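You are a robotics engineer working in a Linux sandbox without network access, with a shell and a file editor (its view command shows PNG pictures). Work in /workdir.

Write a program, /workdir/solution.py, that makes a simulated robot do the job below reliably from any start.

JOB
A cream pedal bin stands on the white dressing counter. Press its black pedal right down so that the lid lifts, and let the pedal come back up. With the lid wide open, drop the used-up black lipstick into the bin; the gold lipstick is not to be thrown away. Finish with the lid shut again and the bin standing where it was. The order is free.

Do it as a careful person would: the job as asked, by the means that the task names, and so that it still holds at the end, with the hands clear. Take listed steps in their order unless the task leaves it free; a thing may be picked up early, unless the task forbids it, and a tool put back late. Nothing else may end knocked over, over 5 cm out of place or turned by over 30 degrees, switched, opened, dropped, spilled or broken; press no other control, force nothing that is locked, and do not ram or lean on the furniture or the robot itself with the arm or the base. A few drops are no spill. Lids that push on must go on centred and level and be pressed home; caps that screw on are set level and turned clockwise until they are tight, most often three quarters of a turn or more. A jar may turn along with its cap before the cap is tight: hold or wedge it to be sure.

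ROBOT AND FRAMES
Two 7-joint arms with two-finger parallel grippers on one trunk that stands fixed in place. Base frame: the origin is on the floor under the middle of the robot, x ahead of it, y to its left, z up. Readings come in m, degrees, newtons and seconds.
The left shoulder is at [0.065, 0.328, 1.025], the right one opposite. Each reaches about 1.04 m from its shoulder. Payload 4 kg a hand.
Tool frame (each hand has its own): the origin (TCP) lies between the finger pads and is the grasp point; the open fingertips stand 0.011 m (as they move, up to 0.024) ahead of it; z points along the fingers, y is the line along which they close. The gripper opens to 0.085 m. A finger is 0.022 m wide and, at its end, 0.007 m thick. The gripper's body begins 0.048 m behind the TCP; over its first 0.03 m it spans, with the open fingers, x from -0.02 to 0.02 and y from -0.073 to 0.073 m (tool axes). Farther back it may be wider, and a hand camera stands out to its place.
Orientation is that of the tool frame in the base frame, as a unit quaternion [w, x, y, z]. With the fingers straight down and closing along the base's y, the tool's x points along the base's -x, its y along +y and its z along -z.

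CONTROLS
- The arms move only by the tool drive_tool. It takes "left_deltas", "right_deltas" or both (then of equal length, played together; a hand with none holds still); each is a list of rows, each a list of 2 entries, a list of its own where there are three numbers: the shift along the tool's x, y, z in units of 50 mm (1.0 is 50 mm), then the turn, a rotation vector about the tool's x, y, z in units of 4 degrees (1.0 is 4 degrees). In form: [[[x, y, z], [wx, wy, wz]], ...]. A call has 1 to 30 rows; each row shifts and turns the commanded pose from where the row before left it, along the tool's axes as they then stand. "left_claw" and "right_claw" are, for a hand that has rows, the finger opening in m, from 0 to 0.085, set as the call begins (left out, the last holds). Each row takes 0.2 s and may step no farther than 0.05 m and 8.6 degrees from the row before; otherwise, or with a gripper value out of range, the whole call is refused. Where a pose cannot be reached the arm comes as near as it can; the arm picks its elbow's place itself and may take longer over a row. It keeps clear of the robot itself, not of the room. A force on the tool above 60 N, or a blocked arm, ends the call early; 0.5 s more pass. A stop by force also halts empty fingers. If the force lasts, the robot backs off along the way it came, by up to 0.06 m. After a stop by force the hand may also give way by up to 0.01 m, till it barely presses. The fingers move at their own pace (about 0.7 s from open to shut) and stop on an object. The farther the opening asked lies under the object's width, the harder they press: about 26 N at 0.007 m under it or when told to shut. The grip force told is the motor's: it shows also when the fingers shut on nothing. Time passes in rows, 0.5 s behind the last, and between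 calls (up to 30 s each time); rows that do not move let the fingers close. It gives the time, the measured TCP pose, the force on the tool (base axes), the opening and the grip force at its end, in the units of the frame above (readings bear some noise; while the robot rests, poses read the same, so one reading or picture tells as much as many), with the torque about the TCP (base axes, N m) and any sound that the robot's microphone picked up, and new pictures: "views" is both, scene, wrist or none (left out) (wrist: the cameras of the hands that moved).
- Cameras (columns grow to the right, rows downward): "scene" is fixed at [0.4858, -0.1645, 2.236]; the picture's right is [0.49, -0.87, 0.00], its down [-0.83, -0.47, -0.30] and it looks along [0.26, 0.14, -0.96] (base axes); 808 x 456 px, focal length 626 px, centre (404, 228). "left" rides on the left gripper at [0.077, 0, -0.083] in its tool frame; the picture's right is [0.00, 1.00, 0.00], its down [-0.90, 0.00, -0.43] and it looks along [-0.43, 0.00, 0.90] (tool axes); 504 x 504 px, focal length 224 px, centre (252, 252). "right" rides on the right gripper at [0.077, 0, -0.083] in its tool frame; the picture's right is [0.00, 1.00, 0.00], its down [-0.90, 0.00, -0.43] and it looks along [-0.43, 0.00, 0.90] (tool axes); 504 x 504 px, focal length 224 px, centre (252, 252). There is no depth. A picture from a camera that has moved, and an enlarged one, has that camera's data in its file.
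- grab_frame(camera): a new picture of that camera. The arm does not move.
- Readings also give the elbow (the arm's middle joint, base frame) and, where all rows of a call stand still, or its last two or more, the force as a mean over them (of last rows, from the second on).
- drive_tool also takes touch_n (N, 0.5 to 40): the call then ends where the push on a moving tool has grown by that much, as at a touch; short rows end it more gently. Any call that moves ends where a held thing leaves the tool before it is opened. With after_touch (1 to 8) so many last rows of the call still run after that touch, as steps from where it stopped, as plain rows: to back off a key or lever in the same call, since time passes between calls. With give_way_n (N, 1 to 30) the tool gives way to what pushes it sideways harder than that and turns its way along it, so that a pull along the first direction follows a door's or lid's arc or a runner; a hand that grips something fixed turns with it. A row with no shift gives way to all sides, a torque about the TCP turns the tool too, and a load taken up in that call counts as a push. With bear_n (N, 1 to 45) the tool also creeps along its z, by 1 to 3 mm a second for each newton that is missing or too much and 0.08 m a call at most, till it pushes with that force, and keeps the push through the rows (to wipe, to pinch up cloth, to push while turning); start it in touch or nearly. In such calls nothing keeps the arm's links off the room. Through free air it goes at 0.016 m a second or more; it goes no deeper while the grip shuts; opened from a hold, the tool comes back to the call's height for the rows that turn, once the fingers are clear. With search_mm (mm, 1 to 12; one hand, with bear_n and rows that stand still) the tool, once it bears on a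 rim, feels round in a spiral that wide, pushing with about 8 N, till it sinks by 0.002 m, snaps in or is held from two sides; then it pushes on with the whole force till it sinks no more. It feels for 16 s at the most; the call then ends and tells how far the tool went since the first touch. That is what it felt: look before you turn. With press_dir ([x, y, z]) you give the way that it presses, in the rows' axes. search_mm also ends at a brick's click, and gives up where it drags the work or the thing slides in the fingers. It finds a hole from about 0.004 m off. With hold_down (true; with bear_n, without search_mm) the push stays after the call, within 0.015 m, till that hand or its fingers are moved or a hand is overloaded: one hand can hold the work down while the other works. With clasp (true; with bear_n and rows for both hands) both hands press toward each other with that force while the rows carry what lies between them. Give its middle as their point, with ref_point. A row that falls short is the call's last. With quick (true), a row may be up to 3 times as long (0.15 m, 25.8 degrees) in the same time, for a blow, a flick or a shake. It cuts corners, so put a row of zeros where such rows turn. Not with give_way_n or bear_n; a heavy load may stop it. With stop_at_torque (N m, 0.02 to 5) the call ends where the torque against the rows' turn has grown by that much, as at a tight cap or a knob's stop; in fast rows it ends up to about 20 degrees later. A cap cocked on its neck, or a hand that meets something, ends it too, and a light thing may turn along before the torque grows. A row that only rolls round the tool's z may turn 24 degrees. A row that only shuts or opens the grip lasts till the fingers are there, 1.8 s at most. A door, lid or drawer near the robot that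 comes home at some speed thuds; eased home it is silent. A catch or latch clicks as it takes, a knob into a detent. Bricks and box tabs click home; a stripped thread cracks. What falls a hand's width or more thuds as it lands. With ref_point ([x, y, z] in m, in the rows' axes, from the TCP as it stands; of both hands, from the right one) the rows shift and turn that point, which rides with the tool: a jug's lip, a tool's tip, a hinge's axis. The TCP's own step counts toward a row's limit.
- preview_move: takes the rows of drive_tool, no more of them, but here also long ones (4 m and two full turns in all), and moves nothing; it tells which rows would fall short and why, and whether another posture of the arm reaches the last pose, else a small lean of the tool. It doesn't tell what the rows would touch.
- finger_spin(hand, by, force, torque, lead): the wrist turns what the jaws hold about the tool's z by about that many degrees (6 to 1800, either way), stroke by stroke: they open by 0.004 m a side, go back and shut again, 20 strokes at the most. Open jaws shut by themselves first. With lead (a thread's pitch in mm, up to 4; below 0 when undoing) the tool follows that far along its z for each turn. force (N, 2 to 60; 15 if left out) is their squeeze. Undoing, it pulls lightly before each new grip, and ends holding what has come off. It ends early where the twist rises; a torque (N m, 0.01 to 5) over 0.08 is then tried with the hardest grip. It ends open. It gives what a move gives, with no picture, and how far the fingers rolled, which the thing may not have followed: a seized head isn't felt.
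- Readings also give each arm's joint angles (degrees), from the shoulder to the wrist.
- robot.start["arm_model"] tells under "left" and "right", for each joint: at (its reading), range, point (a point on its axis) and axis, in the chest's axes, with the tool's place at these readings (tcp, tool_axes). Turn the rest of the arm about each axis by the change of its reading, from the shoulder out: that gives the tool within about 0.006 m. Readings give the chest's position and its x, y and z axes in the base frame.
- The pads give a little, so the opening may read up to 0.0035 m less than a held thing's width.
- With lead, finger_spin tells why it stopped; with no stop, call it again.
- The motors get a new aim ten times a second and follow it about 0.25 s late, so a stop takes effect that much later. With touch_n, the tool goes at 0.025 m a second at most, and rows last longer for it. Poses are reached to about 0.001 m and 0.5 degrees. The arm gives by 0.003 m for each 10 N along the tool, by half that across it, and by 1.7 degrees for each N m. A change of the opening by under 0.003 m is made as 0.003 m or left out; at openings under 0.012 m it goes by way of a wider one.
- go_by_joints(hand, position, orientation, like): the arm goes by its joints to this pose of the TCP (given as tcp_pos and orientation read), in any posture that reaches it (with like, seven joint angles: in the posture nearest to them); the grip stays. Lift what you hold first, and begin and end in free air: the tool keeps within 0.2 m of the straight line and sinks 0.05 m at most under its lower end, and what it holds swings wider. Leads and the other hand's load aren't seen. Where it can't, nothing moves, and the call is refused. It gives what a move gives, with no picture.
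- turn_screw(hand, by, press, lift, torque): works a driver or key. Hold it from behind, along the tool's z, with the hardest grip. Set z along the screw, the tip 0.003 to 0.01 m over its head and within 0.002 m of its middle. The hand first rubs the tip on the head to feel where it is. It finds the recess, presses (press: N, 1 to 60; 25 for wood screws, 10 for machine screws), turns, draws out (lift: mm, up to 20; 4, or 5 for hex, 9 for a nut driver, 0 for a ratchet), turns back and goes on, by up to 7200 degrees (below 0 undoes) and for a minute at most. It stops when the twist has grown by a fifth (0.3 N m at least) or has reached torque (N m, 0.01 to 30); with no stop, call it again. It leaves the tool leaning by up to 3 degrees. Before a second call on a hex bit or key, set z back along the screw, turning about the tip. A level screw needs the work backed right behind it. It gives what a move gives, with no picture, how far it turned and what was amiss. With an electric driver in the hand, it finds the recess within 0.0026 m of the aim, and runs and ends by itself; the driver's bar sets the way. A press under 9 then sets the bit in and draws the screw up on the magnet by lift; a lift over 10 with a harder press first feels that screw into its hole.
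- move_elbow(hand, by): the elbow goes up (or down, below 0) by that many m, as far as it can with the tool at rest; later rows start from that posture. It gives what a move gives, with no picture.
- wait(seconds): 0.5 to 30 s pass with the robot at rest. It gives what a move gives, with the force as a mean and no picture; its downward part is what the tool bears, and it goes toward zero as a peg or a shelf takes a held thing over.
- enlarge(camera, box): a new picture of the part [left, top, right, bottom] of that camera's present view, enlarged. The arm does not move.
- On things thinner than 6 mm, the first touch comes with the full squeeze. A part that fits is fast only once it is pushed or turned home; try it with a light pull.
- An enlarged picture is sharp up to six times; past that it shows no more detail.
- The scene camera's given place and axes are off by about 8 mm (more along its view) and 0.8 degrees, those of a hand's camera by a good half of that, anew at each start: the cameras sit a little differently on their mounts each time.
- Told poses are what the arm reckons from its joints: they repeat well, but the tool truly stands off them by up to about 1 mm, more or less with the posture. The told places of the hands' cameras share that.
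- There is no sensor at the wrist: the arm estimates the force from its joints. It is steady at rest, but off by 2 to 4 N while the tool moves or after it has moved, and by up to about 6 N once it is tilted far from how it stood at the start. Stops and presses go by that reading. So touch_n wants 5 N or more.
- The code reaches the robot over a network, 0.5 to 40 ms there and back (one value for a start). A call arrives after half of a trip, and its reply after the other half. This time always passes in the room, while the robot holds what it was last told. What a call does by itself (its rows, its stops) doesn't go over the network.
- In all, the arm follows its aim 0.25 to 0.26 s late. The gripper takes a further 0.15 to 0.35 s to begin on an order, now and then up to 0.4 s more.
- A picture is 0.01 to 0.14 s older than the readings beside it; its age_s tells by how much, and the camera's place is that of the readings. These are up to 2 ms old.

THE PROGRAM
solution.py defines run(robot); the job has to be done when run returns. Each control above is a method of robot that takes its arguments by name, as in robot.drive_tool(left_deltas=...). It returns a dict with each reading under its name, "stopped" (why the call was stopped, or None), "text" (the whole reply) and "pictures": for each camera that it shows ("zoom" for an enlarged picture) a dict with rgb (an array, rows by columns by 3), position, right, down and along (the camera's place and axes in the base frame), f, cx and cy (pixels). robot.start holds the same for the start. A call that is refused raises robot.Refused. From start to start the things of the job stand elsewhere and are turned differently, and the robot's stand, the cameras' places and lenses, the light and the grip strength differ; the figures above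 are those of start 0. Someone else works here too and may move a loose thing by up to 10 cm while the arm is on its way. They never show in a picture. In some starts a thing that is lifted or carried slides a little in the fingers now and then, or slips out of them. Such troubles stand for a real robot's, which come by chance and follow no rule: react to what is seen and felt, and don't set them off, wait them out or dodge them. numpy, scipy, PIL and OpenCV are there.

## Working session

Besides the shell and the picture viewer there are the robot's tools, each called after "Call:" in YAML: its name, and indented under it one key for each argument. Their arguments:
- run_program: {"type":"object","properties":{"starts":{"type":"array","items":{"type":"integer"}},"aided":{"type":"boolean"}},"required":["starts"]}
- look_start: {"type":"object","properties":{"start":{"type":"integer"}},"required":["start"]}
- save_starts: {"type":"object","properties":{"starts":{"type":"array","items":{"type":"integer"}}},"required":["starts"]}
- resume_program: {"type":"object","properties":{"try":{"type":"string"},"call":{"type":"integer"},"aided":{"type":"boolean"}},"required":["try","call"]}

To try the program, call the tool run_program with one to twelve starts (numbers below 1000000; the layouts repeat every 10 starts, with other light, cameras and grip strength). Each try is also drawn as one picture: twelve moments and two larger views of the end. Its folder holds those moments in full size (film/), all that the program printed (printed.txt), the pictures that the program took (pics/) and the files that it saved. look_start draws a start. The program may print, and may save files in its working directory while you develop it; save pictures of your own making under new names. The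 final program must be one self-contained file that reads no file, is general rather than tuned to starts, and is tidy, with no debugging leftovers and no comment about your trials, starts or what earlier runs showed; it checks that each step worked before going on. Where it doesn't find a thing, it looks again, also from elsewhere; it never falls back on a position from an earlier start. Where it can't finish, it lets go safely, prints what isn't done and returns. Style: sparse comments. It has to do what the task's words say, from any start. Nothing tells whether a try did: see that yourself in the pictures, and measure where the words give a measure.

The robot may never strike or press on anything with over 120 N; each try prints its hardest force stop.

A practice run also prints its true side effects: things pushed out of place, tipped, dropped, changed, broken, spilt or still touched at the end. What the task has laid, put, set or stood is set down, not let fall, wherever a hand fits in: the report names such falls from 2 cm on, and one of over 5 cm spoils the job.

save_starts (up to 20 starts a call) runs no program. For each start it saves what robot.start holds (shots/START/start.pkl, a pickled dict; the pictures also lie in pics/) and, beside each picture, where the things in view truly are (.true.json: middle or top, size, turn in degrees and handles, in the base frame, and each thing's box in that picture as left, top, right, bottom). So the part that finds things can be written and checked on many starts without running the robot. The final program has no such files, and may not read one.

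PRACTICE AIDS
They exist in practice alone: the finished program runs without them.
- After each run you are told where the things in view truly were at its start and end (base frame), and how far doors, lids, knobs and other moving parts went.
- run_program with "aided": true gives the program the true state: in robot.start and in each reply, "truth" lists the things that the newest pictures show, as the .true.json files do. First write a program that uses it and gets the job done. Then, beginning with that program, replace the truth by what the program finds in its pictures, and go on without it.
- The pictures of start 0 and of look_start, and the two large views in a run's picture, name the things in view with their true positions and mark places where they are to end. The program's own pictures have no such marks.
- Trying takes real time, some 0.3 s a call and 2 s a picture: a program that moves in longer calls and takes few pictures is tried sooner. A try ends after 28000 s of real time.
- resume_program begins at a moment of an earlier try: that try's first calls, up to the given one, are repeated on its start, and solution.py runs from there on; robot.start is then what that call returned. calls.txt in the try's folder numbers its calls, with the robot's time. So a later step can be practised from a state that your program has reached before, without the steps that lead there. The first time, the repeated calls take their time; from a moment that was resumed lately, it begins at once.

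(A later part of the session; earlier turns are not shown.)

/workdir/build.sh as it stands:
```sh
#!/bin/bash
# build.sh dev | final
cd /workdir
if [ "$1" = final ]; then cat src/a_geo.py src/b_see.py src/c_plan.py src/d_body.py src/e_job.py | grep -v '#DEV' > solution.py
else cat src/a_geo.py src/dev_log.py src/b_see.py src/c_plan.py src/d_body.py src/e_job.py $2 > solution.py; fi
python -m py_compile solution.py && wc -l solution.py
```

View /workdir/runs/023_start8847/film.png

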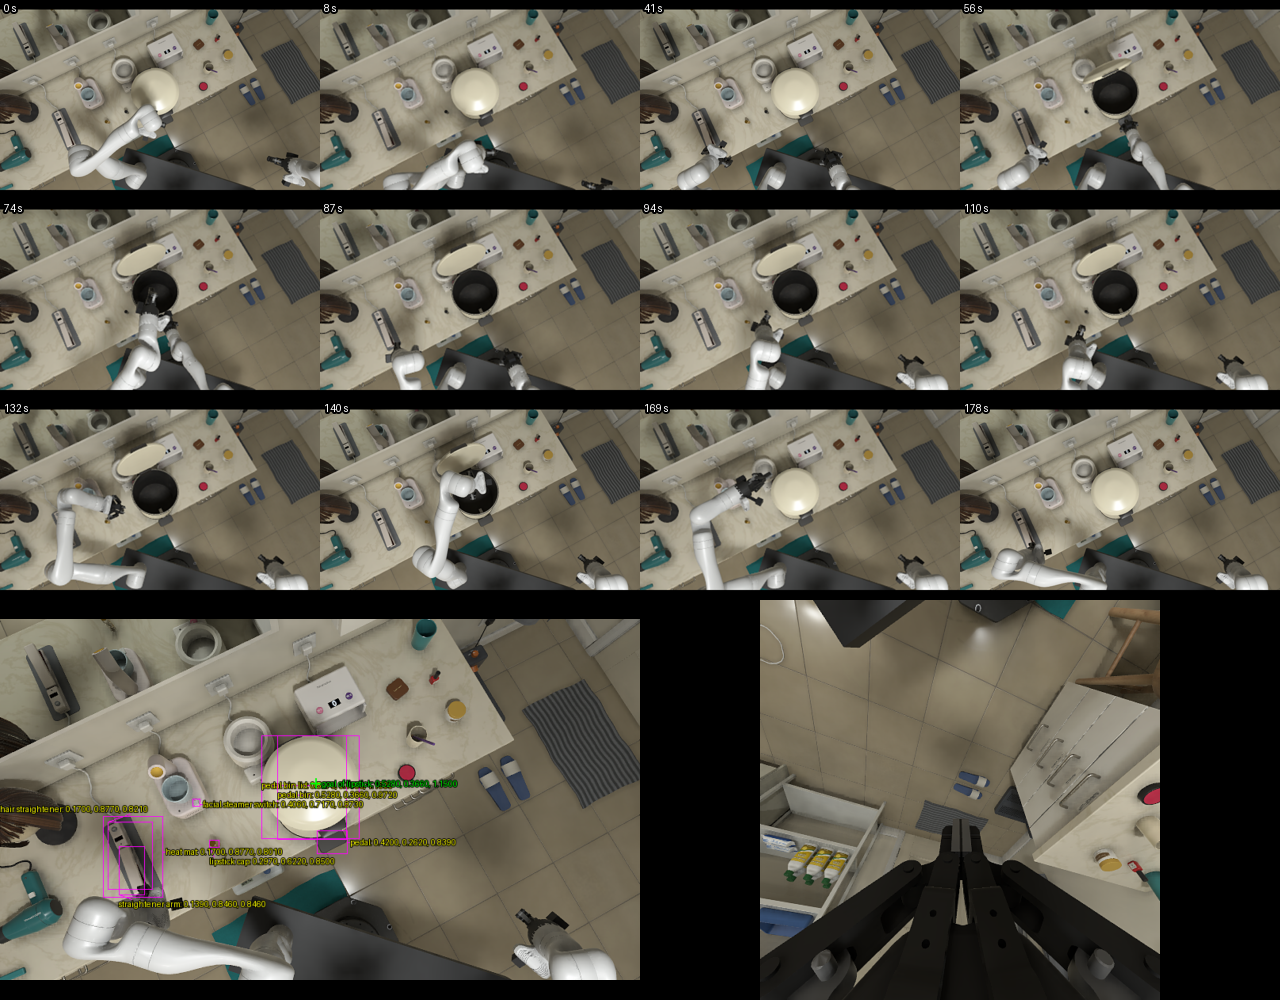

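```bash
cd /workdir; ls runs/023_start8847/pics; cat src/e_job.py
```

```text
000_left.json
000_left.png
000_right.json
000_right.png
000_scene.json
000_scene.png
003_scene.json
003_scene.png
007_left.json
007_left.png
009_left.json
009_left.png
011_left.json
011_left.png
020_right.json
020_right.png
021_scene.json
021_scene.png
050_scene.json
050_scene.png
051_scene.json
051_scene.png
058_left.json
058_left.png
060_left.json
060_left.png
063_left.json
063_left.png
072_left.json
072_left.png
085_left.json
085_left.png
086_scene.json
086_scene.png
107_scene.json
107_scene.png


class Job:
    def __init__(self, robot):
        self.body = Body(robot)
        self.pilot = Pilot(self.body)
        self.first_poses = {hand: self.body.pose(hand) for hand in HANDS}
        self.earlier = None  # the scene before anything was touched
        self.hints = []  # places where the lipstick may be, with their likelihoods
        self.handled = False
        self.grasp = self.drop = None  # the plans by which the lipstick was taken and is to be dropped

    @property
    def room(self):
        return self.pilot.room

    def scan(self, target, slant=0.0):
        """Three views of the target from a hand, or none if no hand gets there."""
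        plan = self.pilot.choose(looking(self.room, target, slant))
        if not plan:
            return []
        plan = self.pilot.reach(plan)
        views = [self.body.view(plan.hand)]
        for step in (1, 2):
            self.pilot.follow(plan, step)
            views.append(self.body.view(plan.hand))
        return views

    def note_clutter(self, views, target):
        room = self.room
        points = np.vstack([room.points[apart(room.points, target) > 0.16], raised_points(views, room)])
        room.set_clutter(points[room.stick.distance(points) > 0.018] if room.stick else points)

    def stand_back(self, aside, rise=0.0, pitch=0.0):
        """Takes the hands out of the scene camera's way, even before anything is known of the room."""
        if self.room:
            return self.pilot.park(*HANDS)
        for hand, (p, R) in self.first_poses.items():
            ahead = Rotation.from_rotvec([0, -pitch, 0]).as_matrix()
            self.body.slide(hand, p + (-0.12, aside * np.sign(p[1]), rise), ahead @ R, 0.03)

    def spot_bin(self):
        """The bin as the scene camera shows it or, failing that, the hands' cameras; and the views used."""
        body = self.body
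        for aside in (0, 0.15):
            self.stand_back(aside)
            scene = body.view("scene")
            centre, clearness = find_lid(scene)
            log('lid',centre,clearness) #DEV
            if clearness > 0.38:
                return fit_bin([scene], centre, 0.006), [scene]
        self.stand_back(0, rise=0.15, pitch=0.6)
        views = [body.view(hand) for hand in HANDS] + [body.view("scene")]
        found = fit_bin(views, (0.7, 0.0), (0.4, 0.7))
        if share_shown(views, found, BIN_EDGES) < 0.3:
            raise Setback("the bin is not to be seen")
        return found, views

    def survey(self):
        """Finds the bin and the counter, and takes a close look at the pedal and what stands round it."""
        rough, first_views = self.spot_bin()
        scene = first_views[-1]
        self.pilot.room = Room(rough, *find_counter(first_views, rough.centre), doubt=0.025)
        target = rough.pedal
        for turn in (2.1, -2.1, 0, 0):
            views = self.scan(target)
            found = fit_bin(views, rough.centre, 0.045) if views else rough
            log('bin',rough.pose,found.pose,views and (share_shown(views, found, BIN_EDGES),share_shown(views, found, PEDAL_EDGES))) #DEV
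            if views and share_shown(views, found, BIN_EDGES) > 0.3 and share_shown(views, found, PEDAL_EDGES) > 0.35:
                if apart(found.pedal, target) < 0.1:
                    break
                target = found.pedal
            else:
                target = Bin(*rough.pose + UP * turn).pedal
        else:
            raise Setback("the pedal is not to be seen")
        error = found.centre - fit_bin([scene], found.centre, 0.045).centre
        self.body.offsets["scene"] += error
        scene.eye += error
        self.pilot.room = Room(found, *find_counter(views + [scene], found.centre))
        log('counter',self.room.inward,self.room.edge) #DEV
        self.earlier = self.earlier or scene
        self.add_hints([scene])
        self.add_hints(views)
        self.note_clutter(views, target)

    def lid_open(self):
        """With the pedal up the lid stands either shut or wide open, and then the mouth shows black."""
        centre = self.room.bin.centre
        dark = dark_mouth([self.body.view("scene")], centre)
        if np.isnan(dark):
            self.pilot.park(*HANDS)
            dark = dark_mouth([self.body.view("scene")], centre)
        if np.isnan(dark):
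            dark = dark_mouth(self.scan(centre + UP * (RIM + 0.05)) + [self.body.view("scene")], centre)
        log('dark mouth',dark) #DEV
        if np.isnan(dark):
            raise Setback("the lid is not to be seen")
        self.room.lids = WIDE if dark > 0.25 else SHUT
        return self.room.lids == WIDE

    def check_bin(self, hand):
        views, known = [self.body.view(hand), self.body.view("scene")], self.room.bin
        found = fit_bin(views, known.centre, 0.11)
        gain = share_shown(views, found, BIN_EDGES) - share_shown(views, known, BIN_EDGES)
        log('check bin',found.pose-known.pose,gain) #DEV
        if gain > 0.15 and apart(found.pedal, known.pedal) > 0.015:
            self.room.bin, self.room.doubt = found, 0.015
            raise Setback("the bin has been moved")

    def press(self, plan):
        """Presses the pedal until it stops, which has to be at its full depth."""
        body, hand, bottom = self.body, plan.hand, plan.points[END]
        if self.pilot.follow(plan, ENTRY):
            body.slide(hand, bottom + UP * 0.004, plan.R, step=0.004, touch_n=35)
            for _ in range(16):
                before = body.pose(hand)[0][2]
                body.shift(hand, -UP * 0.0025)
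                z, force = body.pose(hand)[0][2], body.state[hand + "_ft_force"][2]
                stalled = before - z < 0.001
                log('press',z-bottom[2],force) #DEV
                if stalled and force > 4 and -0.009 < z - bottom[2] < 0.004:
                    return
                if force > 48 or z < bottom[2] - 0.009 or np.linalg.norm(body.state[hand + "_wrist_torque"]) > 2:
                    break
        body.arms[hand].shunned.append(plan.q[HOVER])
        raise Setback("the pedal did not go right down")

    def push_lid(self, plan):
        plan = self.pilot.reach(plan)
        if self.pilot.follow(plan, ENTRY):
            self.pilot.follow(plan, ENTRY + 2, END, step=0.008, touch_n=9)
            self.body.wait(1)
        self.pilot.withdraw(plan)
        return plan

    def open_lid(self):
        """One hand presses the pedal; the other tips the lifted lid back to where it stays by itself."""
        pilot = self.pilot
        if self.room and self.room.lids == ANYWHERE and self.lid_open():
            return
        self.survey()
        room = self.room
        widen, options = pushing_lid(room, LID_LIFTED, 91), []
        for hand in HANDS:
            press = pilot.plan(hand, pressing(room))
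            push = press and pilot.plan(other_hand(hand), widen, self.body.balls(hand, press.q[END]))
            options.append((press, push))
        press, push = cheapest_pair(options, "pedal and lid are")
        press = pilot.reach(press)
        self.check_bin(press.hand)
        helper = other_hand(press.hand)
        pilot.idle.discard(press.hand)
        try:
            self.press(press)
            dev_truth(self) #DEV
            room.lids = (LID_LIFTED,)
            push = self.push_lid(pilot.plan(helper, widen, known=push))
            room.lids = (LID_LIFTED, LID_WIDE)
        finally:
            pilot.park(helper)
            pilot.withdraw(press, 0.005)
            pilot.idle.add(press.hand)
            room.lids = ANYWHERE
        if not self.lid_open():
            self.body.arms[helper].shunned.append(push.q[HOVER])
            raise Setback("the lid did not stay open")

    def sticks(self, views, centre, reach):
        """Likely lipsticks, best first; a fallen or handled one can't be a dark thing that was there before."""
        standing = find_sticks(views, self.room, centre, reach, False, self.earlier if self.handled else None)
        lying = find_sticks(views, self.room, centre, reach, True, self.earlier)
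        return sorted(standing + [(score - 0.1, stick) for score, stick in lying], key=lambda item: -item[0])

    def add_hints(self, views):
        found = self.sticks(views, self.room.bin.centre, 0.8)
        self.hints += [(score, stick.centre) for score, stick in found if score > 0.45]

    def search(self, slant):
        """Looks closely at one likely place after another, and beside the bin where the scene camera can't see."""
        room, best, least = self.room, None, 0.55
        beside = room.bin.centre + room.inward * (0.17 - room.over(room.bin.centre)) + UP * TOP
        self.add_hints([self.body.view("scene")])
        self.hints += [(0.6, beside + np.cross(UP, room.inward) * along) for along in (0.27, -0.27, 0.55, -0.55)]
        tried = []
        while least < 0.75 and len(tried) < 7:
            untried = [hint for hint in self.hints if all(apart(place, hint[1]) > 0.09 for place in tried)]
            if not untried:
                break
            target = max(untried, key=lambda hint: hint[0] - 0.4 * apart(hint[1], beside))[1]
            log('look for stick at',target) #DEV
            tried.append(target)
            views = self.scan(target, slant)
            if views:
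                for score, stick in self.sticks(views, target, 0.11):
                    score += 0.15 * any(odds > 0.7 and apart(place, stick.centre) < 0.025 for odds, place in self.hints)
                    if score > least:
                        best, least = (stick, views), score
                self.add_hints(views)
        log('STICK',best and (best[0].centre,best[0].lying,best[0].yaw),least) #DEV
        return best

    def find_lipstick(self):
        found = self.search(0.55) or self.search(0.2)
        if not found:
            raise DeadEnd("the black lipstick is not to be seen")
        stick, views = found
        if self.room.stick and apart(stick.centre, self.room.stick.centre) > 0.02:
            for arm in self.body.arms.values():
                arm.shunned.clear()
        self.room.stick = stick
        self.earlier = self.earlier.without(ball_solids(stick.centre[None], np.array([STICK_LEN / 2])))
        self.note_clutter(views, stick.centre)

    def aim(self, plan):
        """How far the lipstick stands off its known place, as the hand sees it on its way in."""
        view, known = self.body.view(plan.hand), self.room.stick
        for score, stick in find_sticks([view], self.room, known.centre, 0.02, known.lying):
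            log('aim',score,stick.centre-known.centre) #DEV
            if score > 0.3 and apart(stick.centre, known.centre) < 0.014:
                return stick.centre - known.centre
        self.add_hints([view])
        raise Setback("the lipstick is not where it was")

    def pick(self, plan):
        pilot, body = self.pilot, self.body
        try:
            if not pilot.follow(plan, ENTRY):
                raise Setback("the hand did not get to the lipstick")
            offset = self.aim(plan)
            if not pilot.follow(plan, ENTRY + 1, END, offset=offset, step=0.01, touch_n=10):
                raise Setback("the hand met something on its way to the lipstick")
            body.grip(plan.hand, 0.0)
            if not body.holding(plan.hand):
                body.grip(plan.hand, plan.paths.opening)
                raise Setback("the fingers missed the lipstick")
            pilot.loaded, pilot.trail, self.handled = plan.hand, [plan.points[END]], True
        except Setback:
            body.arms[plan.hand].shunned.append(plan.q[HOVER])
            raise
        finally:
            pilot.withdraw(plan)
        pilot.check_load()

    def fetch(self):
        pilot, room, options = self.pilot, self.room, []
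        self.find_lipstick()
        for hand in HANDS:
            grasp = pilot.plan(hand, grasping(room, 0.07))
            if not grasp or grasp.cost > 3:
                grasp = cheapest([grasp, pilot.plan(hand, grasping(room, 0.048))])
            options.append((grasp, grasp and pilot.plan(hand, dropping(room), now=grasp.q[HOVER])))
        grasp, self.drop = cheapest_pair(options, "the lipstick is")
        self.grasp = pilot.reach(grasp)
        self.pick(self.grasp)

    def put_back(self):
        """Sets the lipstick down where it was taken from."""
        pilot, plan = self.pilot, self.grasp
        if pilot.loaded:
            if not any(pilot.travel(plan) for _ in range(3)) or not pilot.follow(plan, ENTRY):
                raise Setback("no free way to set the lipstick down")
            pilot.follow(plan, END, step=0.01, touch_n=7)
            self.body.grip(plan.hand, plan.paths.opening)
            pilot.loaded = None
            pilot.withdraw(plan)

    def check_mouth(self, hand):
        views, room = [self.body.view(hand), self.body.view("scene")], self.room
        dark = dark_mouth(views, room.bin.centre)
        log('darks',dark) #DEV
        if dark < 0.8:
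            places = grid(room.bin.centre, 0.12, 0.005)
            places = places[dark_mouth(views, places) > 0.95]
            if len(places):
                room.bin, room.doubt = Bin(*places.mean(0) + UP * room.bin.pose[2]), 0.015
                raise Setback("the bin has been moved")
        if dark < 0.25:
            room.lids = EITHER
            raise Setback("the lid has fallen shut")

    def release(self):
        """Lets go low over the mouth and listens for the landing."""
        pilot, body, hand = self.pilot, self.body, self.pilot.loaded
        drop = pilot.reach(pilot.plan(hand, dropping(self.room), known=self.drop))
        self.check_mouth(hand)
        try:
            arrived = pilot.follow(drop, -1)
            pilot.check_load()
            if not arrived:
                body.arms[hand].shunned.append(drop.q[HOVER])
                raise Setback("the hand did not get down to the bin's mouth")
            thuds = body.thuds
            body.grip(hand, DROP_OPENING)
            pilot.loaded = None
        finally:
            pilot.follow(drop, HOVER)
        if body.thuds == thuds:
            body.grip(hand, 0.085)
        if body.thuds == thuds:
            raise Setback("the lipstick was not heard to land")

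    def throw(self):
        pilot = self.pilot
        try:
            if self.room.lids != WIDE and not self.lid_open():
                self.put_back()
                self.open_lid()
            if not pilot.loaded:
                self.fetch()
            self.release()
        except Slip:
            lost = np.array(pilot.trail[-2:])
            log('SLIP',lost) #DEV
            if self.room.lids != WIDE or apart(lost, self.room.bin.centre).max() > BIN_R - 0.05:
                self.hints = [(0.8, place * (1, 1, 0) + UP * TOP) for place in lost]
                raise

    def shut_lid(self):
        """Tips the lid forward past its balance, from where it comes down by itself."""
        if self.room.lids == WIDE or self.lid_open():
            push = self.push_lid(self.pilot.choose(pushing_lid(self.room, LID_WIDE, 66)))
            self.room.lids = ANYWHERE
            self.pilot.park(*HANDS)
            if self.lid_open():
                self.body.arms[push.hand].shunned.append(push.q[HOVER])
                raise Setback("the lid stays open")


def attempt(what, step, tries):
    for _ in range(tries):
        try:
            step()
            return True
        except Setback as setback:
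            print(f"{what}: {setback}")
            log('SETBACK',what,setback) #DEV
            if isinstance(setback, DeadEnd):
                break
    print(f"Not done: {what}.")
    return False


def run(robot):
    job = Job(robot)
    if attempt("opening the lid", job.open_lid, 4):
        attempt("dropping the black lipstick into the bin", job.throw, 7)
        attempt("setting the lipstick down again", job.put_back, 3)
    else:
        print("Not done: dropping the black lipstick into the bin.")
    if job.room:
        attempt("shutting the lid", job.shut_lid, 4)
        job.pilot.park(*HANDS)
```

```bash
cd /workdir; sed -n 1,80p src/a_geo.py; python - <<'E'
from PIL import Image
ims=[Image.open(f'runs/023_start8847/pics/{n}.png').convert('RGB') for n in ('072_left','085_left','107_scene')]
W=sum(i.width for i in ims); M=Image.new('RGB',(W,504)); x=0
for i in ims: M.paste(i,(x,0)); x+=i.width
M.save('out/m8847.png')
E
```

```text
"""Open the pedal bin by its pedal, drop the black lipstick in and shut the lid again."""
import copy
from collections import namedtuple

import cv2
import numpy as np
from scipy.spatial import cKDTree
from scipy.spatial.transform import Rotation

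HANDS = ("left", "right")
UP = np.array([0.0, 0.0, 1.0])

# Sizes of the furniture and the things (m, degrees).
TOP, DEPTH = 0.80, 0.60
CUPBOARD_FRONT, CUPBOARD_BOTTOM = 0.43, 1.18
BIN_R, RIM, DOME = 0.125, 1.149, 0.033
PEDAL_TOP, PEDAL_MID, PEDAL_TRAVEL = 0.844, 0.152, 0.027
LID_LIFTED, LID_WIDE = 67.0, 94.0
SHUT, WIDE, EITHER = (0.0,), (LID_WIDE,), (0.0, LID_WIDE)
ANYWHERE = (0.0, 22.0, 45.0, LID_LIFTED, LID_WIDE)
STICK_R, STICK_LEN = 0.0105, 0.072

TIP = 0.012  # the ball that stands for the shut fingertips lies this far ahead of the TCP
CAMERA = np.array([0.077, 0.0, -0.083])
PADS, FINGERS = 4, 10  # so many of the hand's first balls are its pads, and its whole fingers
DROP_OPENING = 0.045
HOVER, ENTRY, END = 0, 5, 9  # steps of a tool path

rng = np.random.default_rng(1)


class Setback(Exception):
    """A step did not work out; it may be tried again."""


class Slip(Setback):
    """The lipstick has left the fingers."""


class DeadEnd(Setback):
    """Trying again is of no use."""


def unit(v):
    v = np.asarray(v, float)
    return v / np.linalg.norm(v, axis=-1, keepdims=True)


def apart(a, b):
    """Distance as seen from above."""
    return np.linalg.norm((a - b)[..., :2], axis=-1)


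def heading(angle):
    return np.stack([np.cos(angle), np.sin(angle), np.zeros_like(angle)], -1)


def leaning(azimuth, tilt):
    """Direction that leans from straight down by tilt, toward azimuth."""
    return heading(azimuth) * np.sin(tilt)[..., None] - UP * np.cos(tilt)[..., None]


def outside(*excess):
    """Signed distance to a box-like solid, from the excess along each of its axes."""
    excess = np.broadcast_arrays(*excess)
    return np.sqrt(sum(np.maximum(e, 0) ** 2 for e in excess)) + np.minimum(np.maximum.reduce(excess), 0)


def line(a, b, steps):
    """Points after a, up to b; the steps run along the last axis but one."""
    s = np.linspace(0, 1, steps + 1)[1:, None]
    return a[..., None, :] * (1 - s) + b[..., None, :] * s


def hand_balls(opening, loaded=False):
    """Rows of x, y, z, radius in the tool frame that cover the gripper and the wrist."""
    w, k = opening / 2, opening / 0.085
    tip = TIP - 0.013 * k * k
    near, far = np.array([w + 0.019, -0.028 - 0.013 * k]), np.array([0.049 + 0.013 * k, -0.062 - 0.022 * k])
    balls = [(0, s * (w + 0.004), z, 0.0125) for z in (tip, tip - 0.02) for s in (-1, 1)]
```

View /workdir/out/m8847.png

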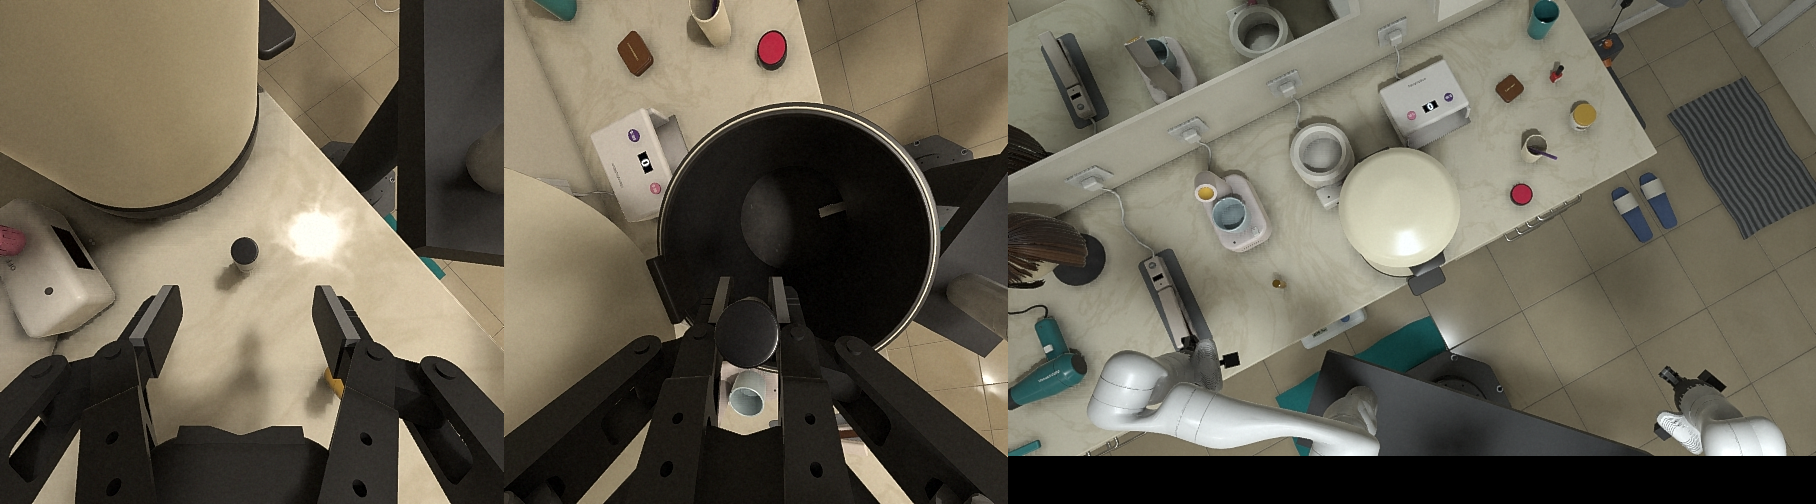

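```bash
cd /workdir; ./build.sh final; grep -n -E "log\(|DEV|truth|open\(|dev_" solution.py; python -m pyflakes solution.py 2>&1 | head; awk 'length>120' solution.py | wc -l; cp solution.py final_v4.py
```

```text
1313 solution.py
413:        white = np.log(cv2.GaussianBlur(view.rgb.min(2), (0, 0), 1) + 10) + view.blank
480:    logs = [100 * np.log(view.rgb + 20) for view in views]
1057:    def lid_open(self):
1107:        if self.room and self.room.lids == ANYWHERE and self.lid_open():
1131:        if not self.lid_open():
1268:            if self.room.lids != WIDE and not self.lid_open():
1282:        if self.room.lids == WIDE or self.lid_open():
1286:            if self.lid_open():
python3.13: No module named pyflakes
0
```

Call:
run_program:
  starts: [340110,52871,690332,7483,118904]

```text
start 340110: the program ran to its end; ended at 198 s after 92 calls; force stops 0; side effects: none; picture: runs/024_start340110/film.png
truly, at the start (base frame, m): pedal middle [0.689, 0.047, 0.839], turned to -0.0 degrees (shut 0.0, open 6.0); pedal bin lid middle [0.795, -0.057, 1.163], turned to -0.0 degrees (shut 0.0, open 94.0); lipstick middle [0.643, 0.134, 0.825], turned 45.0 degrees; pedal bin middle [0.796, -0.058, 0.972], turned -134.0 degrees; straightener arm middle [0.387, 0.457, 0.846], turned to 11.0 degrees (shut 0.0, open 11.0); lipstick cap middle [0.544, 0.233, 0.85], turned 45.0 degrees; hair straightener middle [0.417, 0.488, 0.821], turned -45.0 degrees; heat mat middle [0.417, 0.488, 0.801], turned -45.0 degrees; lipstick middle [0.544, 0.233, 0.825], turned 45.0 degrees; facial steamer switch middle [0.654, 0.328, 0.873], turned to -0.0 degrees (shut 0.0, open 14.0); hair straightener on button middle [0.491, 0.562, 0.84], slid to -0.0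 (shut 0.0, open 0.003); facial steamer middle [0.686, 0.403, 0.931], turned -45.0 degrees; lipstick cap middle [0.643, 0.134, 0.85], turned 45.0 degrees
truly, at the end (base frame, m): pedal middle [0.689, 0.047, 0.839], turned to -0.0 degrees (shut 0.0, open 6.0); pedal bin lid middle [0.795, -0.057, 1.163], turned to -0.0 degrees (shut 0.0, open 94.0); lipstick middle [0.758, -0.037, 0.835], turned 65.0 degrees; pedal bin middle [0.796, -0.058, 0.972], turned -134.0 degrees
truly, parts that move: pedal turns from 0 (shut) to 6 (open) degrees: -0 at the start, -0 to 6.5 on the way, -0 at the end; pedal bin lid turns from 0 (shut) to 94 (open) degrees: -0 at the start, -0 to 94 on the way, -0 at the end; straightener arm turns from 0 (shut) to 11 (open) degrees: 11 at the start, 11 to 11 on the way, 11 at the end; facial steamer switch turns from 0 (shut) to 14 (open) degrees: -0 at the start, -0 to -0 on the way, -0 at the end; hair straightener on button slides from 0 (shut) to 3 (open) mm: -0 at the start, -0 to -0 on the way, -0 at the end; wax warmer dial turns from 0 (shut) to 120 (open) degrees: 0 at the start, 0 to 0 on the way, 0 at the end; nail lamp short timer button slides from 0 (shut) to 3 (open) mm: -0 at the start, -0 to -0 on the way, -0 at the end; medicine cabinet tablet door turns from 0 (shut) to 110 (open) degrees: 0 at the start, 0 to 0 on the way, 0 at the end

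start 52871: the program ran to its end; ended at 249 s after 118 calls; force stops 0; side effects: none; picture: runs/024_start52871/film.png
truly, at the start (base frame, m): pedal middle [0.557, -0.077, 0.839], turned to -0.0 degrees (shut 0.0, open 6.0); pedal bin lid middle [0.706, -0.073, 1.163], turned to -0.0 degrees (shut 0.0, open 94.0); lipstick middle [0.75, 0.14, 0.825], turned 0.0 degrees; pedal bin middle [0.707, -0.073, 0.972], turned -89.0 degrees; gel polish pot middle [0.67, -0.4, 0.809], turned 0.0 degrees
truly, at the end (base frame, m): pedal middle [0.557, -0.077, 0.839], turned to -0.0 degrees (shut 0.0, open 6.0); pedal bin lid middle [0.706, -0.073, 1.163], turned to -0.0 degrees (shut 0.0, open 94.0); lipstick middle [0.677, -0.043, 0.835], turned 51.0 degrees; pedal bin middle [0.707, -0.073, 0.972], turned -89.0 degrees
truly, parts that move: pedal turns from 0 (shut) to 6 (open) degrees: -0 at the start, -0 to 6.5 on the way, -0 at the end; pedal bin lid turns from 0 (shut) to 94 (open) degrees: -0 at the start, -0 to 94 on the way, -0 at the end; medicine cabinet tablet door turns from 0 (shut) to 110 (open) degrees: 0 at the start, 0 to 0 on the way, 0 at the end; facial steamer switch turns from 0 (shut) to 14 (open) degrees: -0 at the start, -0 to -0 on the way, -0 at the end; straightener arm turns from 0 (shut) to 11 (open) degrees: 11 at the start, 11 to 11 on the way, 11 at the end; hair straightener on button slides from 0 (shut) to 3 (open) mm: -0 at the start, -0 to -0 on the way, -0 at the end; wax warmer dial turns from 0 (shut) to 120 (open) degrees: 0 at the start, 0 to 0 on the way, 0 at the end; nail lamp short timer button slides from 0 (shut) to 3 (open) mm: -0 at the start, -0 to -0 on the way, -0 at the end
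dropping the black lipstick into the bin: the lipstick is not where it was

start 690332: the program ran to its end; ended at 200 s after 87 calls; force stops 0; side effects: none; picture: runs/024_start690332/film.png
truly, at the start (base frame, m): pedal middle [0.561, -0.308, 0.839], turned to -0.0 degrees (shut 0.0, open 6.0); pedal bin lid middle [0.665, -0.202, 1.163], turned to -0.0 degrees (shut 0.0, open 94.0); lipstick middle [0.912, -0.007, 0.825], turned -45.0 degrees; pedal bin middle [0.666, -0.201, 0.972], turned -44.0 degrees; nail brush middle [0.466, -0.437, 0.88], turned -56.0 degrees; brush pot middle [0.481, -0.453, 0.84], turned -45.0 degrees; gel polish pot middle [0.474, -0.332, 0.809], turned -45.0 degrees; face cream lid middle [0.375, -0.587, 0.847], turned -135.0 degrees; face cream jar middle [0.375, -0.587, 0.825], turned -135.0 degrees
truly, at the end (base frame, m): pedal middle [0.561, -0.308, 0.839], turned to -0.0 degrees (shut 0.0, open 6.0); pedal bin lid middle [0.665, -0.202, 1.163], turned to -0.0 degrees (shut 0.0, open 94.0); lipstick middle [0.623, -0.165, 0.835], turned -131.0 degrees; pedal bin middle [0.666, -0.201, 0.972], turned -44.0 degrees; face cream lid middle [0.375, -0.587, 0.847], turned -135.0 degrees; face cream jar middle [0.375, -0.587, 0.825], turned -135.0 degrees; nail brush middle [0.466, -0.437, 0.88], turned -56.0 degrees
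truly, parts that move: pedal turns from 0 (shut) to 6 (open) degrees: -0 at the start, -0 to 6.5 on the way, -0 at the end; pedal bin lid turns from 0 (shut) to 94 (open) degrees: -0 at the start, -0 to 94 on the way, -0 at the end; nail lamp long timer button slides from 0 (shut) to 3 (open) mm: -0 at the start, -0 to -0 on the way, -0 at the end; medicine cabinet tablet door turns from 0 (shut) to 110 (open) degrees: 0 at the start, 0 to 0 on the way, 0 at the end; eye shadow compact lid turns from 0 (shut) to 125 (open) degrees: -0 at the start, -0 to -0 on the way, -0 at the end; nail lamp short timer button slides from 0 (shut) to 3 (open) mm: -0 at the start, -0 to -0 on the way, -0 at the end; medicine cabinet plaster door turns from 0 (shut) to 110 (open) degrees: 0 at the start, 0 to 0 on the way, 0 at the end; dresser make-up drawer slides from 0 (shut) to 370 (open) mm: 0 at the start, 0 to 0 on the way, 0 at the end

start 7483: the program ran to its end; ended at 220 s after 97 calls; force stops 0; side effects: none; picture: runs/024_start7483/film.png
truly, at the start (base frame, m): pedal middle [0.547, 0.143, 0.839], turned to -0.0 degrees (shut 0.0, open 6.0); pedal bin lid middle [0.666, 0.054, 1.163], turned to -0.0 degrees (shut 0.0, open 94.0); lipstick middle [0.573, 0.205, 0.825], turned 45.0 degrees; pedal bin middle [0.667, 0.053, 0.972], turned -127.0 degrees; lipstick cap middle [0.474, 0.304, 0.85], turned 45.0 degrees; lipstick middle [0.474, 0.304, 0.825], turned 45.0 degrees; facial steamer switch middle [0.583, 0.399, 0.873], turned to -0.0 degrees (shut 0.0, open 14.0); straightener arm middle [0.316, 0.528, 0.846], turned to 11.0 degrees (shut 0.0, open 11.0); lipstick cap middle [0.573, 0.205, 0.85], turned 45.0 degrees; facial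 steamer middle [0.615, 0.474, 0.931], turned -45.0 degrees; hair straightener middle [0.346, 0.559, 0.821], turned -45.0 degrees; heat mat middle [0.346, 0.559, 0.801], turned -45.0 degrees; hair straightener on button middle [0.421, 0.633, 0.84], slid to -0.0 (shut 0.0, open 0.003)
truly, at the end (base frame, m): pedal middle [0.547, 0.143, 0.839], turned to -0.0 degrees (shut 0.0, open 6.0); pedal bin lid middle [0.666, 0.054, 1.163], turned to -0.0 degrees (shut 0.0, open 94.0); pedal bin middle [0.667, 0.053, 0.972], turned -127.0 degrees; lipstick cap middle [0.474, 0.304, 0.85], turned 45.0 degrees; straightener arm middle [0.316, 0.528, 0.846], turned to 11.0 degrees (shut 0.0, open 11.0)
truly, parts that move: pedal turns from 0 (shut) to 6 (open) degrees: -0 at the start, -0 to 6.5 on the way, -0 at the end; pedal bin lid turns from 0 (shut) to 94 (open) degrees: -0 at the start, -0 to 94 on the way, -0 at the end; facial steamer switch turns from 0 (shut) to 14 (open) degrees: -0 at the start, -0 to -0 on the way, -0 at the end; straightener arm turns from 0 (shut) to 11 (open) degrees: 11 at the start, 11 to 11 on the way, 11 at the end; hair straightener on button slides from 0 (shut) to 3 (open) mm: -0 at the start, -0 to -0 on the way, -0 at the end; wax warmer dial turns from 0 (shut) to 120 (open) degrees: 0 at the start, 0 to 0 on the way, 0 at the end; medicine cabinet tablet door turns from 0 (shut) to 110 (open) degrees: 0 at the start, 0 to 0 on the way, 0 at the end; nail lamp short timer button slides from 0 (shut) to 3 (open) mm: -0 at the start, -0 to -0 on the way, -0 at the end

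start 118904: the program ran to its end; ended at 217 s after 94 calls; force stops 0; side effects: none; picture: runs/024_start118904/film.png
truly, at the start (base frame, m): pedal middle [0.689, 0.193, 0.839], turned to -0.0 degrees (shut 0.0, open 6.0); pedal bin lid middle [0.665, 0.34, 1.163], turned to -0.0 degrees (shut 0.0, open 94.0); lipstick middle [0.7, 0.59, 0.825], turned 0.0 degrees; pedal bin middle [0.665, 0.341, 0.972], turned 9.0 degrees
truly, at the end (base frame, m): pedal middle [0.689, 0.193, 0.839], turned to -0.0 degrees (shut 0.0, open 6.0); pedal bin lid middle [0.665, 0.34, 1.163], turned to -0.0 degrees (shut 0.0, open 94.0); lipstick middle [0.641, 0.281, 0.835], turned -29.0 degrees; pedal bin middle [0.665, 0.341, 0.972], turned 9.0 degrees; face cream lid middle [0.73, -0.2, 0.847], turned -90.0 degrees
truly, parts that move: pedal turns from 0 (shut) to 6 (open) degrees: -0 at the start, -0 to 6.5 on the way, -0 at the end; pedal bin lid turns from 0 (shut) to 94 (open) degrees: -0 at the start, -0 to 94 on the way, -0 at the end; nail lamp long timer button slides from 0 (shut) to 3 (open) mm: -0 at the start, -0 to -0 on the way, -0 at the end; nail lamp short timer button slides from 0 (shut) to 3 (open) mm: -0 at the start, -0 to -0 on the way, -0 at the end; wax warmer dial turns from 0 (shut) to 120 (open) degrees: 0 at the start, 0 to 0 on the way, 0 at the end; eye shadow compact lid turns from 0 (shut) to 125 (open) degrees: -0 at the start, -0 to -0 on the way, -0 at the end; dresser make-up drawer slides from 0 (shut) to 370 (open) mm: 0 at the start, 0 to 0 on the way, 0 at the end; facial steamer switch turns from 0 (shut) to 14 (open) degrees: -0 at the start, -0 to -0 on the way, -0 at the end
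```

View /workdir/runs/024_start52871/film.png

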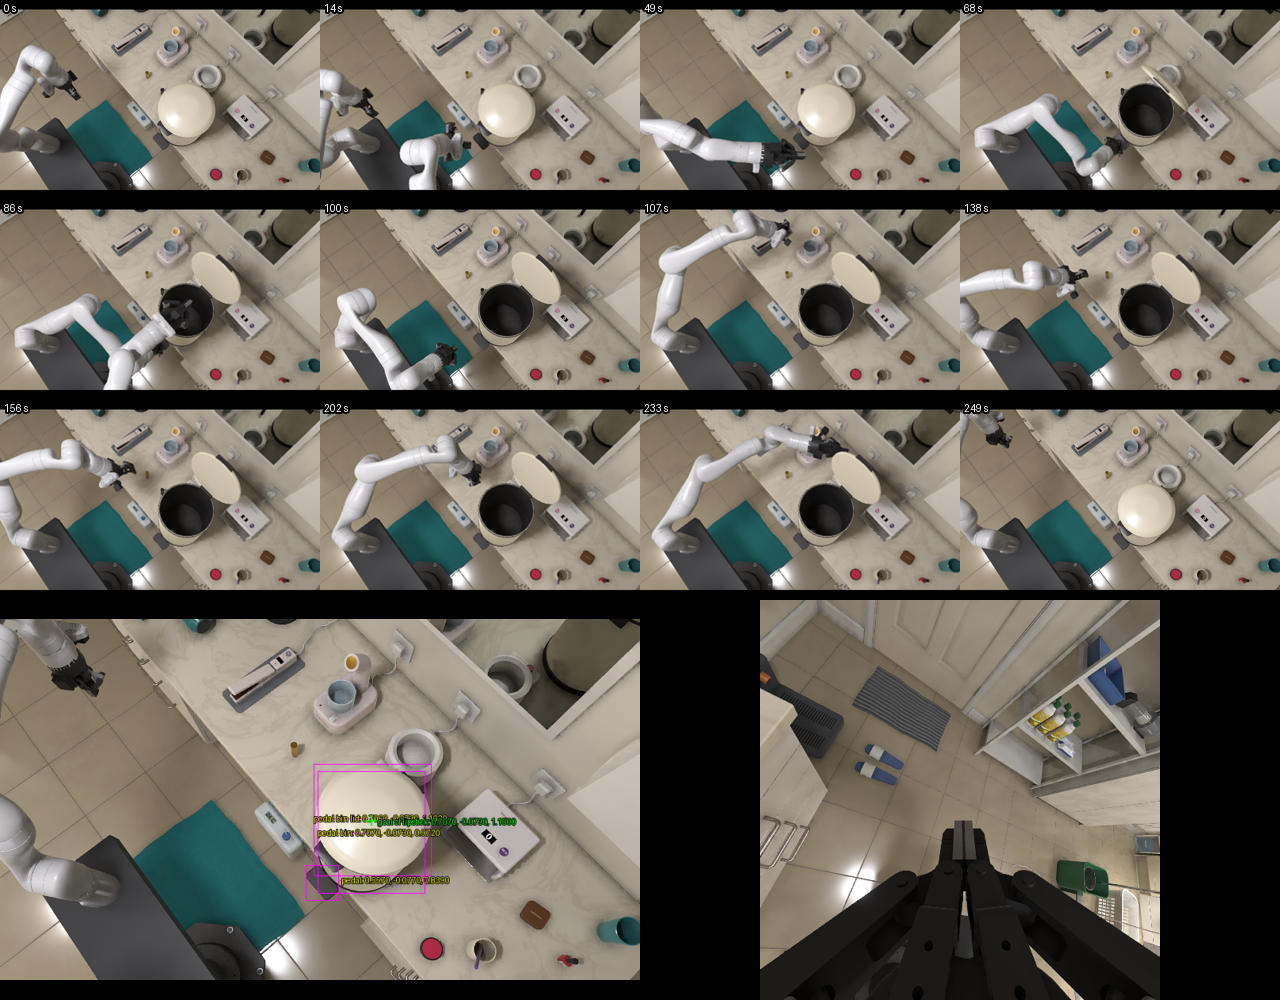

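```bash
cd /workdir; ls runs/024_start52871/pics | grep png | tr '\n' ' '; echo; cut -c1-170 runs/024_start52871/calls.txt | sed -n 45,120p; echo; ls runs/024_start7483/pics | grep png | tr '\n' ' '; cat runs/024_start7483/printed.txt
```

```text
000_left.png 000_right.png 000_scene.png 003_scene.png 010_right.png 012_right.png 014_right.png 027_left.png 028_scene.png 058_scene.png 059_scene.png 065_left.png 067_left.png 070_left.png 072_left.png 075_left.png 077_left.png 083_left.png 087_scene.png 091_left.png 094_left.png 096_left.png 104_left.png 114_left.png 115_scene.png 142_scene.png 
45 100.0 s drive_tool
46 100.0 s grab_frame
47 100.1 s grab_frame
48 103.8 s go_by_joints
49 106.5 s go_by_joints
50 108.3 s drive_tool
51 109.3 s wait
52 109.3 s grab_frame
53 111.4 s drive_tool
54 111.4 s grab_frame
55 112.8 s drive_tool
56 112.8 s grab_frame
57 117.6 s go_by_joints
58 117.7 s grab_frame
59 119.0 s drive_tool
60 119.0 s grab_frame
61 120.6 s drive_tool
62 120.6 s grab_frame
63 137.9 s drive_tool
64 139.0 s wait
65 141.9 s go_by_joints
66 144.0 s drive_tool
67 144.1 s grab_frame
68 145.5 s drive_tool
69 147.7 s drive_tool
70 147.7 s grab_frame
71 152.6 s go_by_joints
72 153.8 s drive_tool
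73 154.8 s wait
74 154.8 s grab_frame
75 156.2 s drive_tool
76 156.2 s grab_frame
77 157.6 s drive_tool
78 157.6 s grab_frame
79 180.4 s drive_tool
80 181.4 s wait
81 184.9 s go_by_joints
82 188.6 s go_by_joints
83 190.5 s drive_tool
84 190.6 s grab_frame
85 192.3 s drive_tool
86 196.0 s drive_tool
87 197.7 s drive_tool
88 198.7 s wait
89 200.4 s drive_tool
90 202.3 s drive_tool
91 205.2 s go_by_joints
92 207.7 s go_by_joints
93 207.8 s grab_frame
94 207.8 s grab_frame
95 208.8 s drive_tool
96 210.0 s drive_tool
97 211.0 s wait
98 212.0 s drive_tool
99 217.7 s drive_tool
100 218.7 s wait
101 221.0 s go_by_joints
102 223.2 s go_by_joints
103 224.6 s go_by_joints
104 226.1 s go_by_joints
105 227.5 s go_by_joints
106 229.5 s go_by_joints
107 231.6 s go_by_joints
108 233.2 s drive_tool
109 236.8 s drive_tool
110 238.9 s drive_tool
111 240.4 s wait
112 242.0 s drive_tool
113 243.5 s drive_tool
114 246.5 s go_by_joints
115 249.0 s go_by_joints
116 249.1 s grab_frame

000_left.png 000_right.png 000_scene.png 003_scene.png 007_left.png 009_left.png 012_left.png 029_right.png 030_scene.png 062_scene.png 063_scene.png 070_left.png 072_left.png 074_left.png 084_left.png 095_left.png 096_scene.png 117_scene.png 
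```

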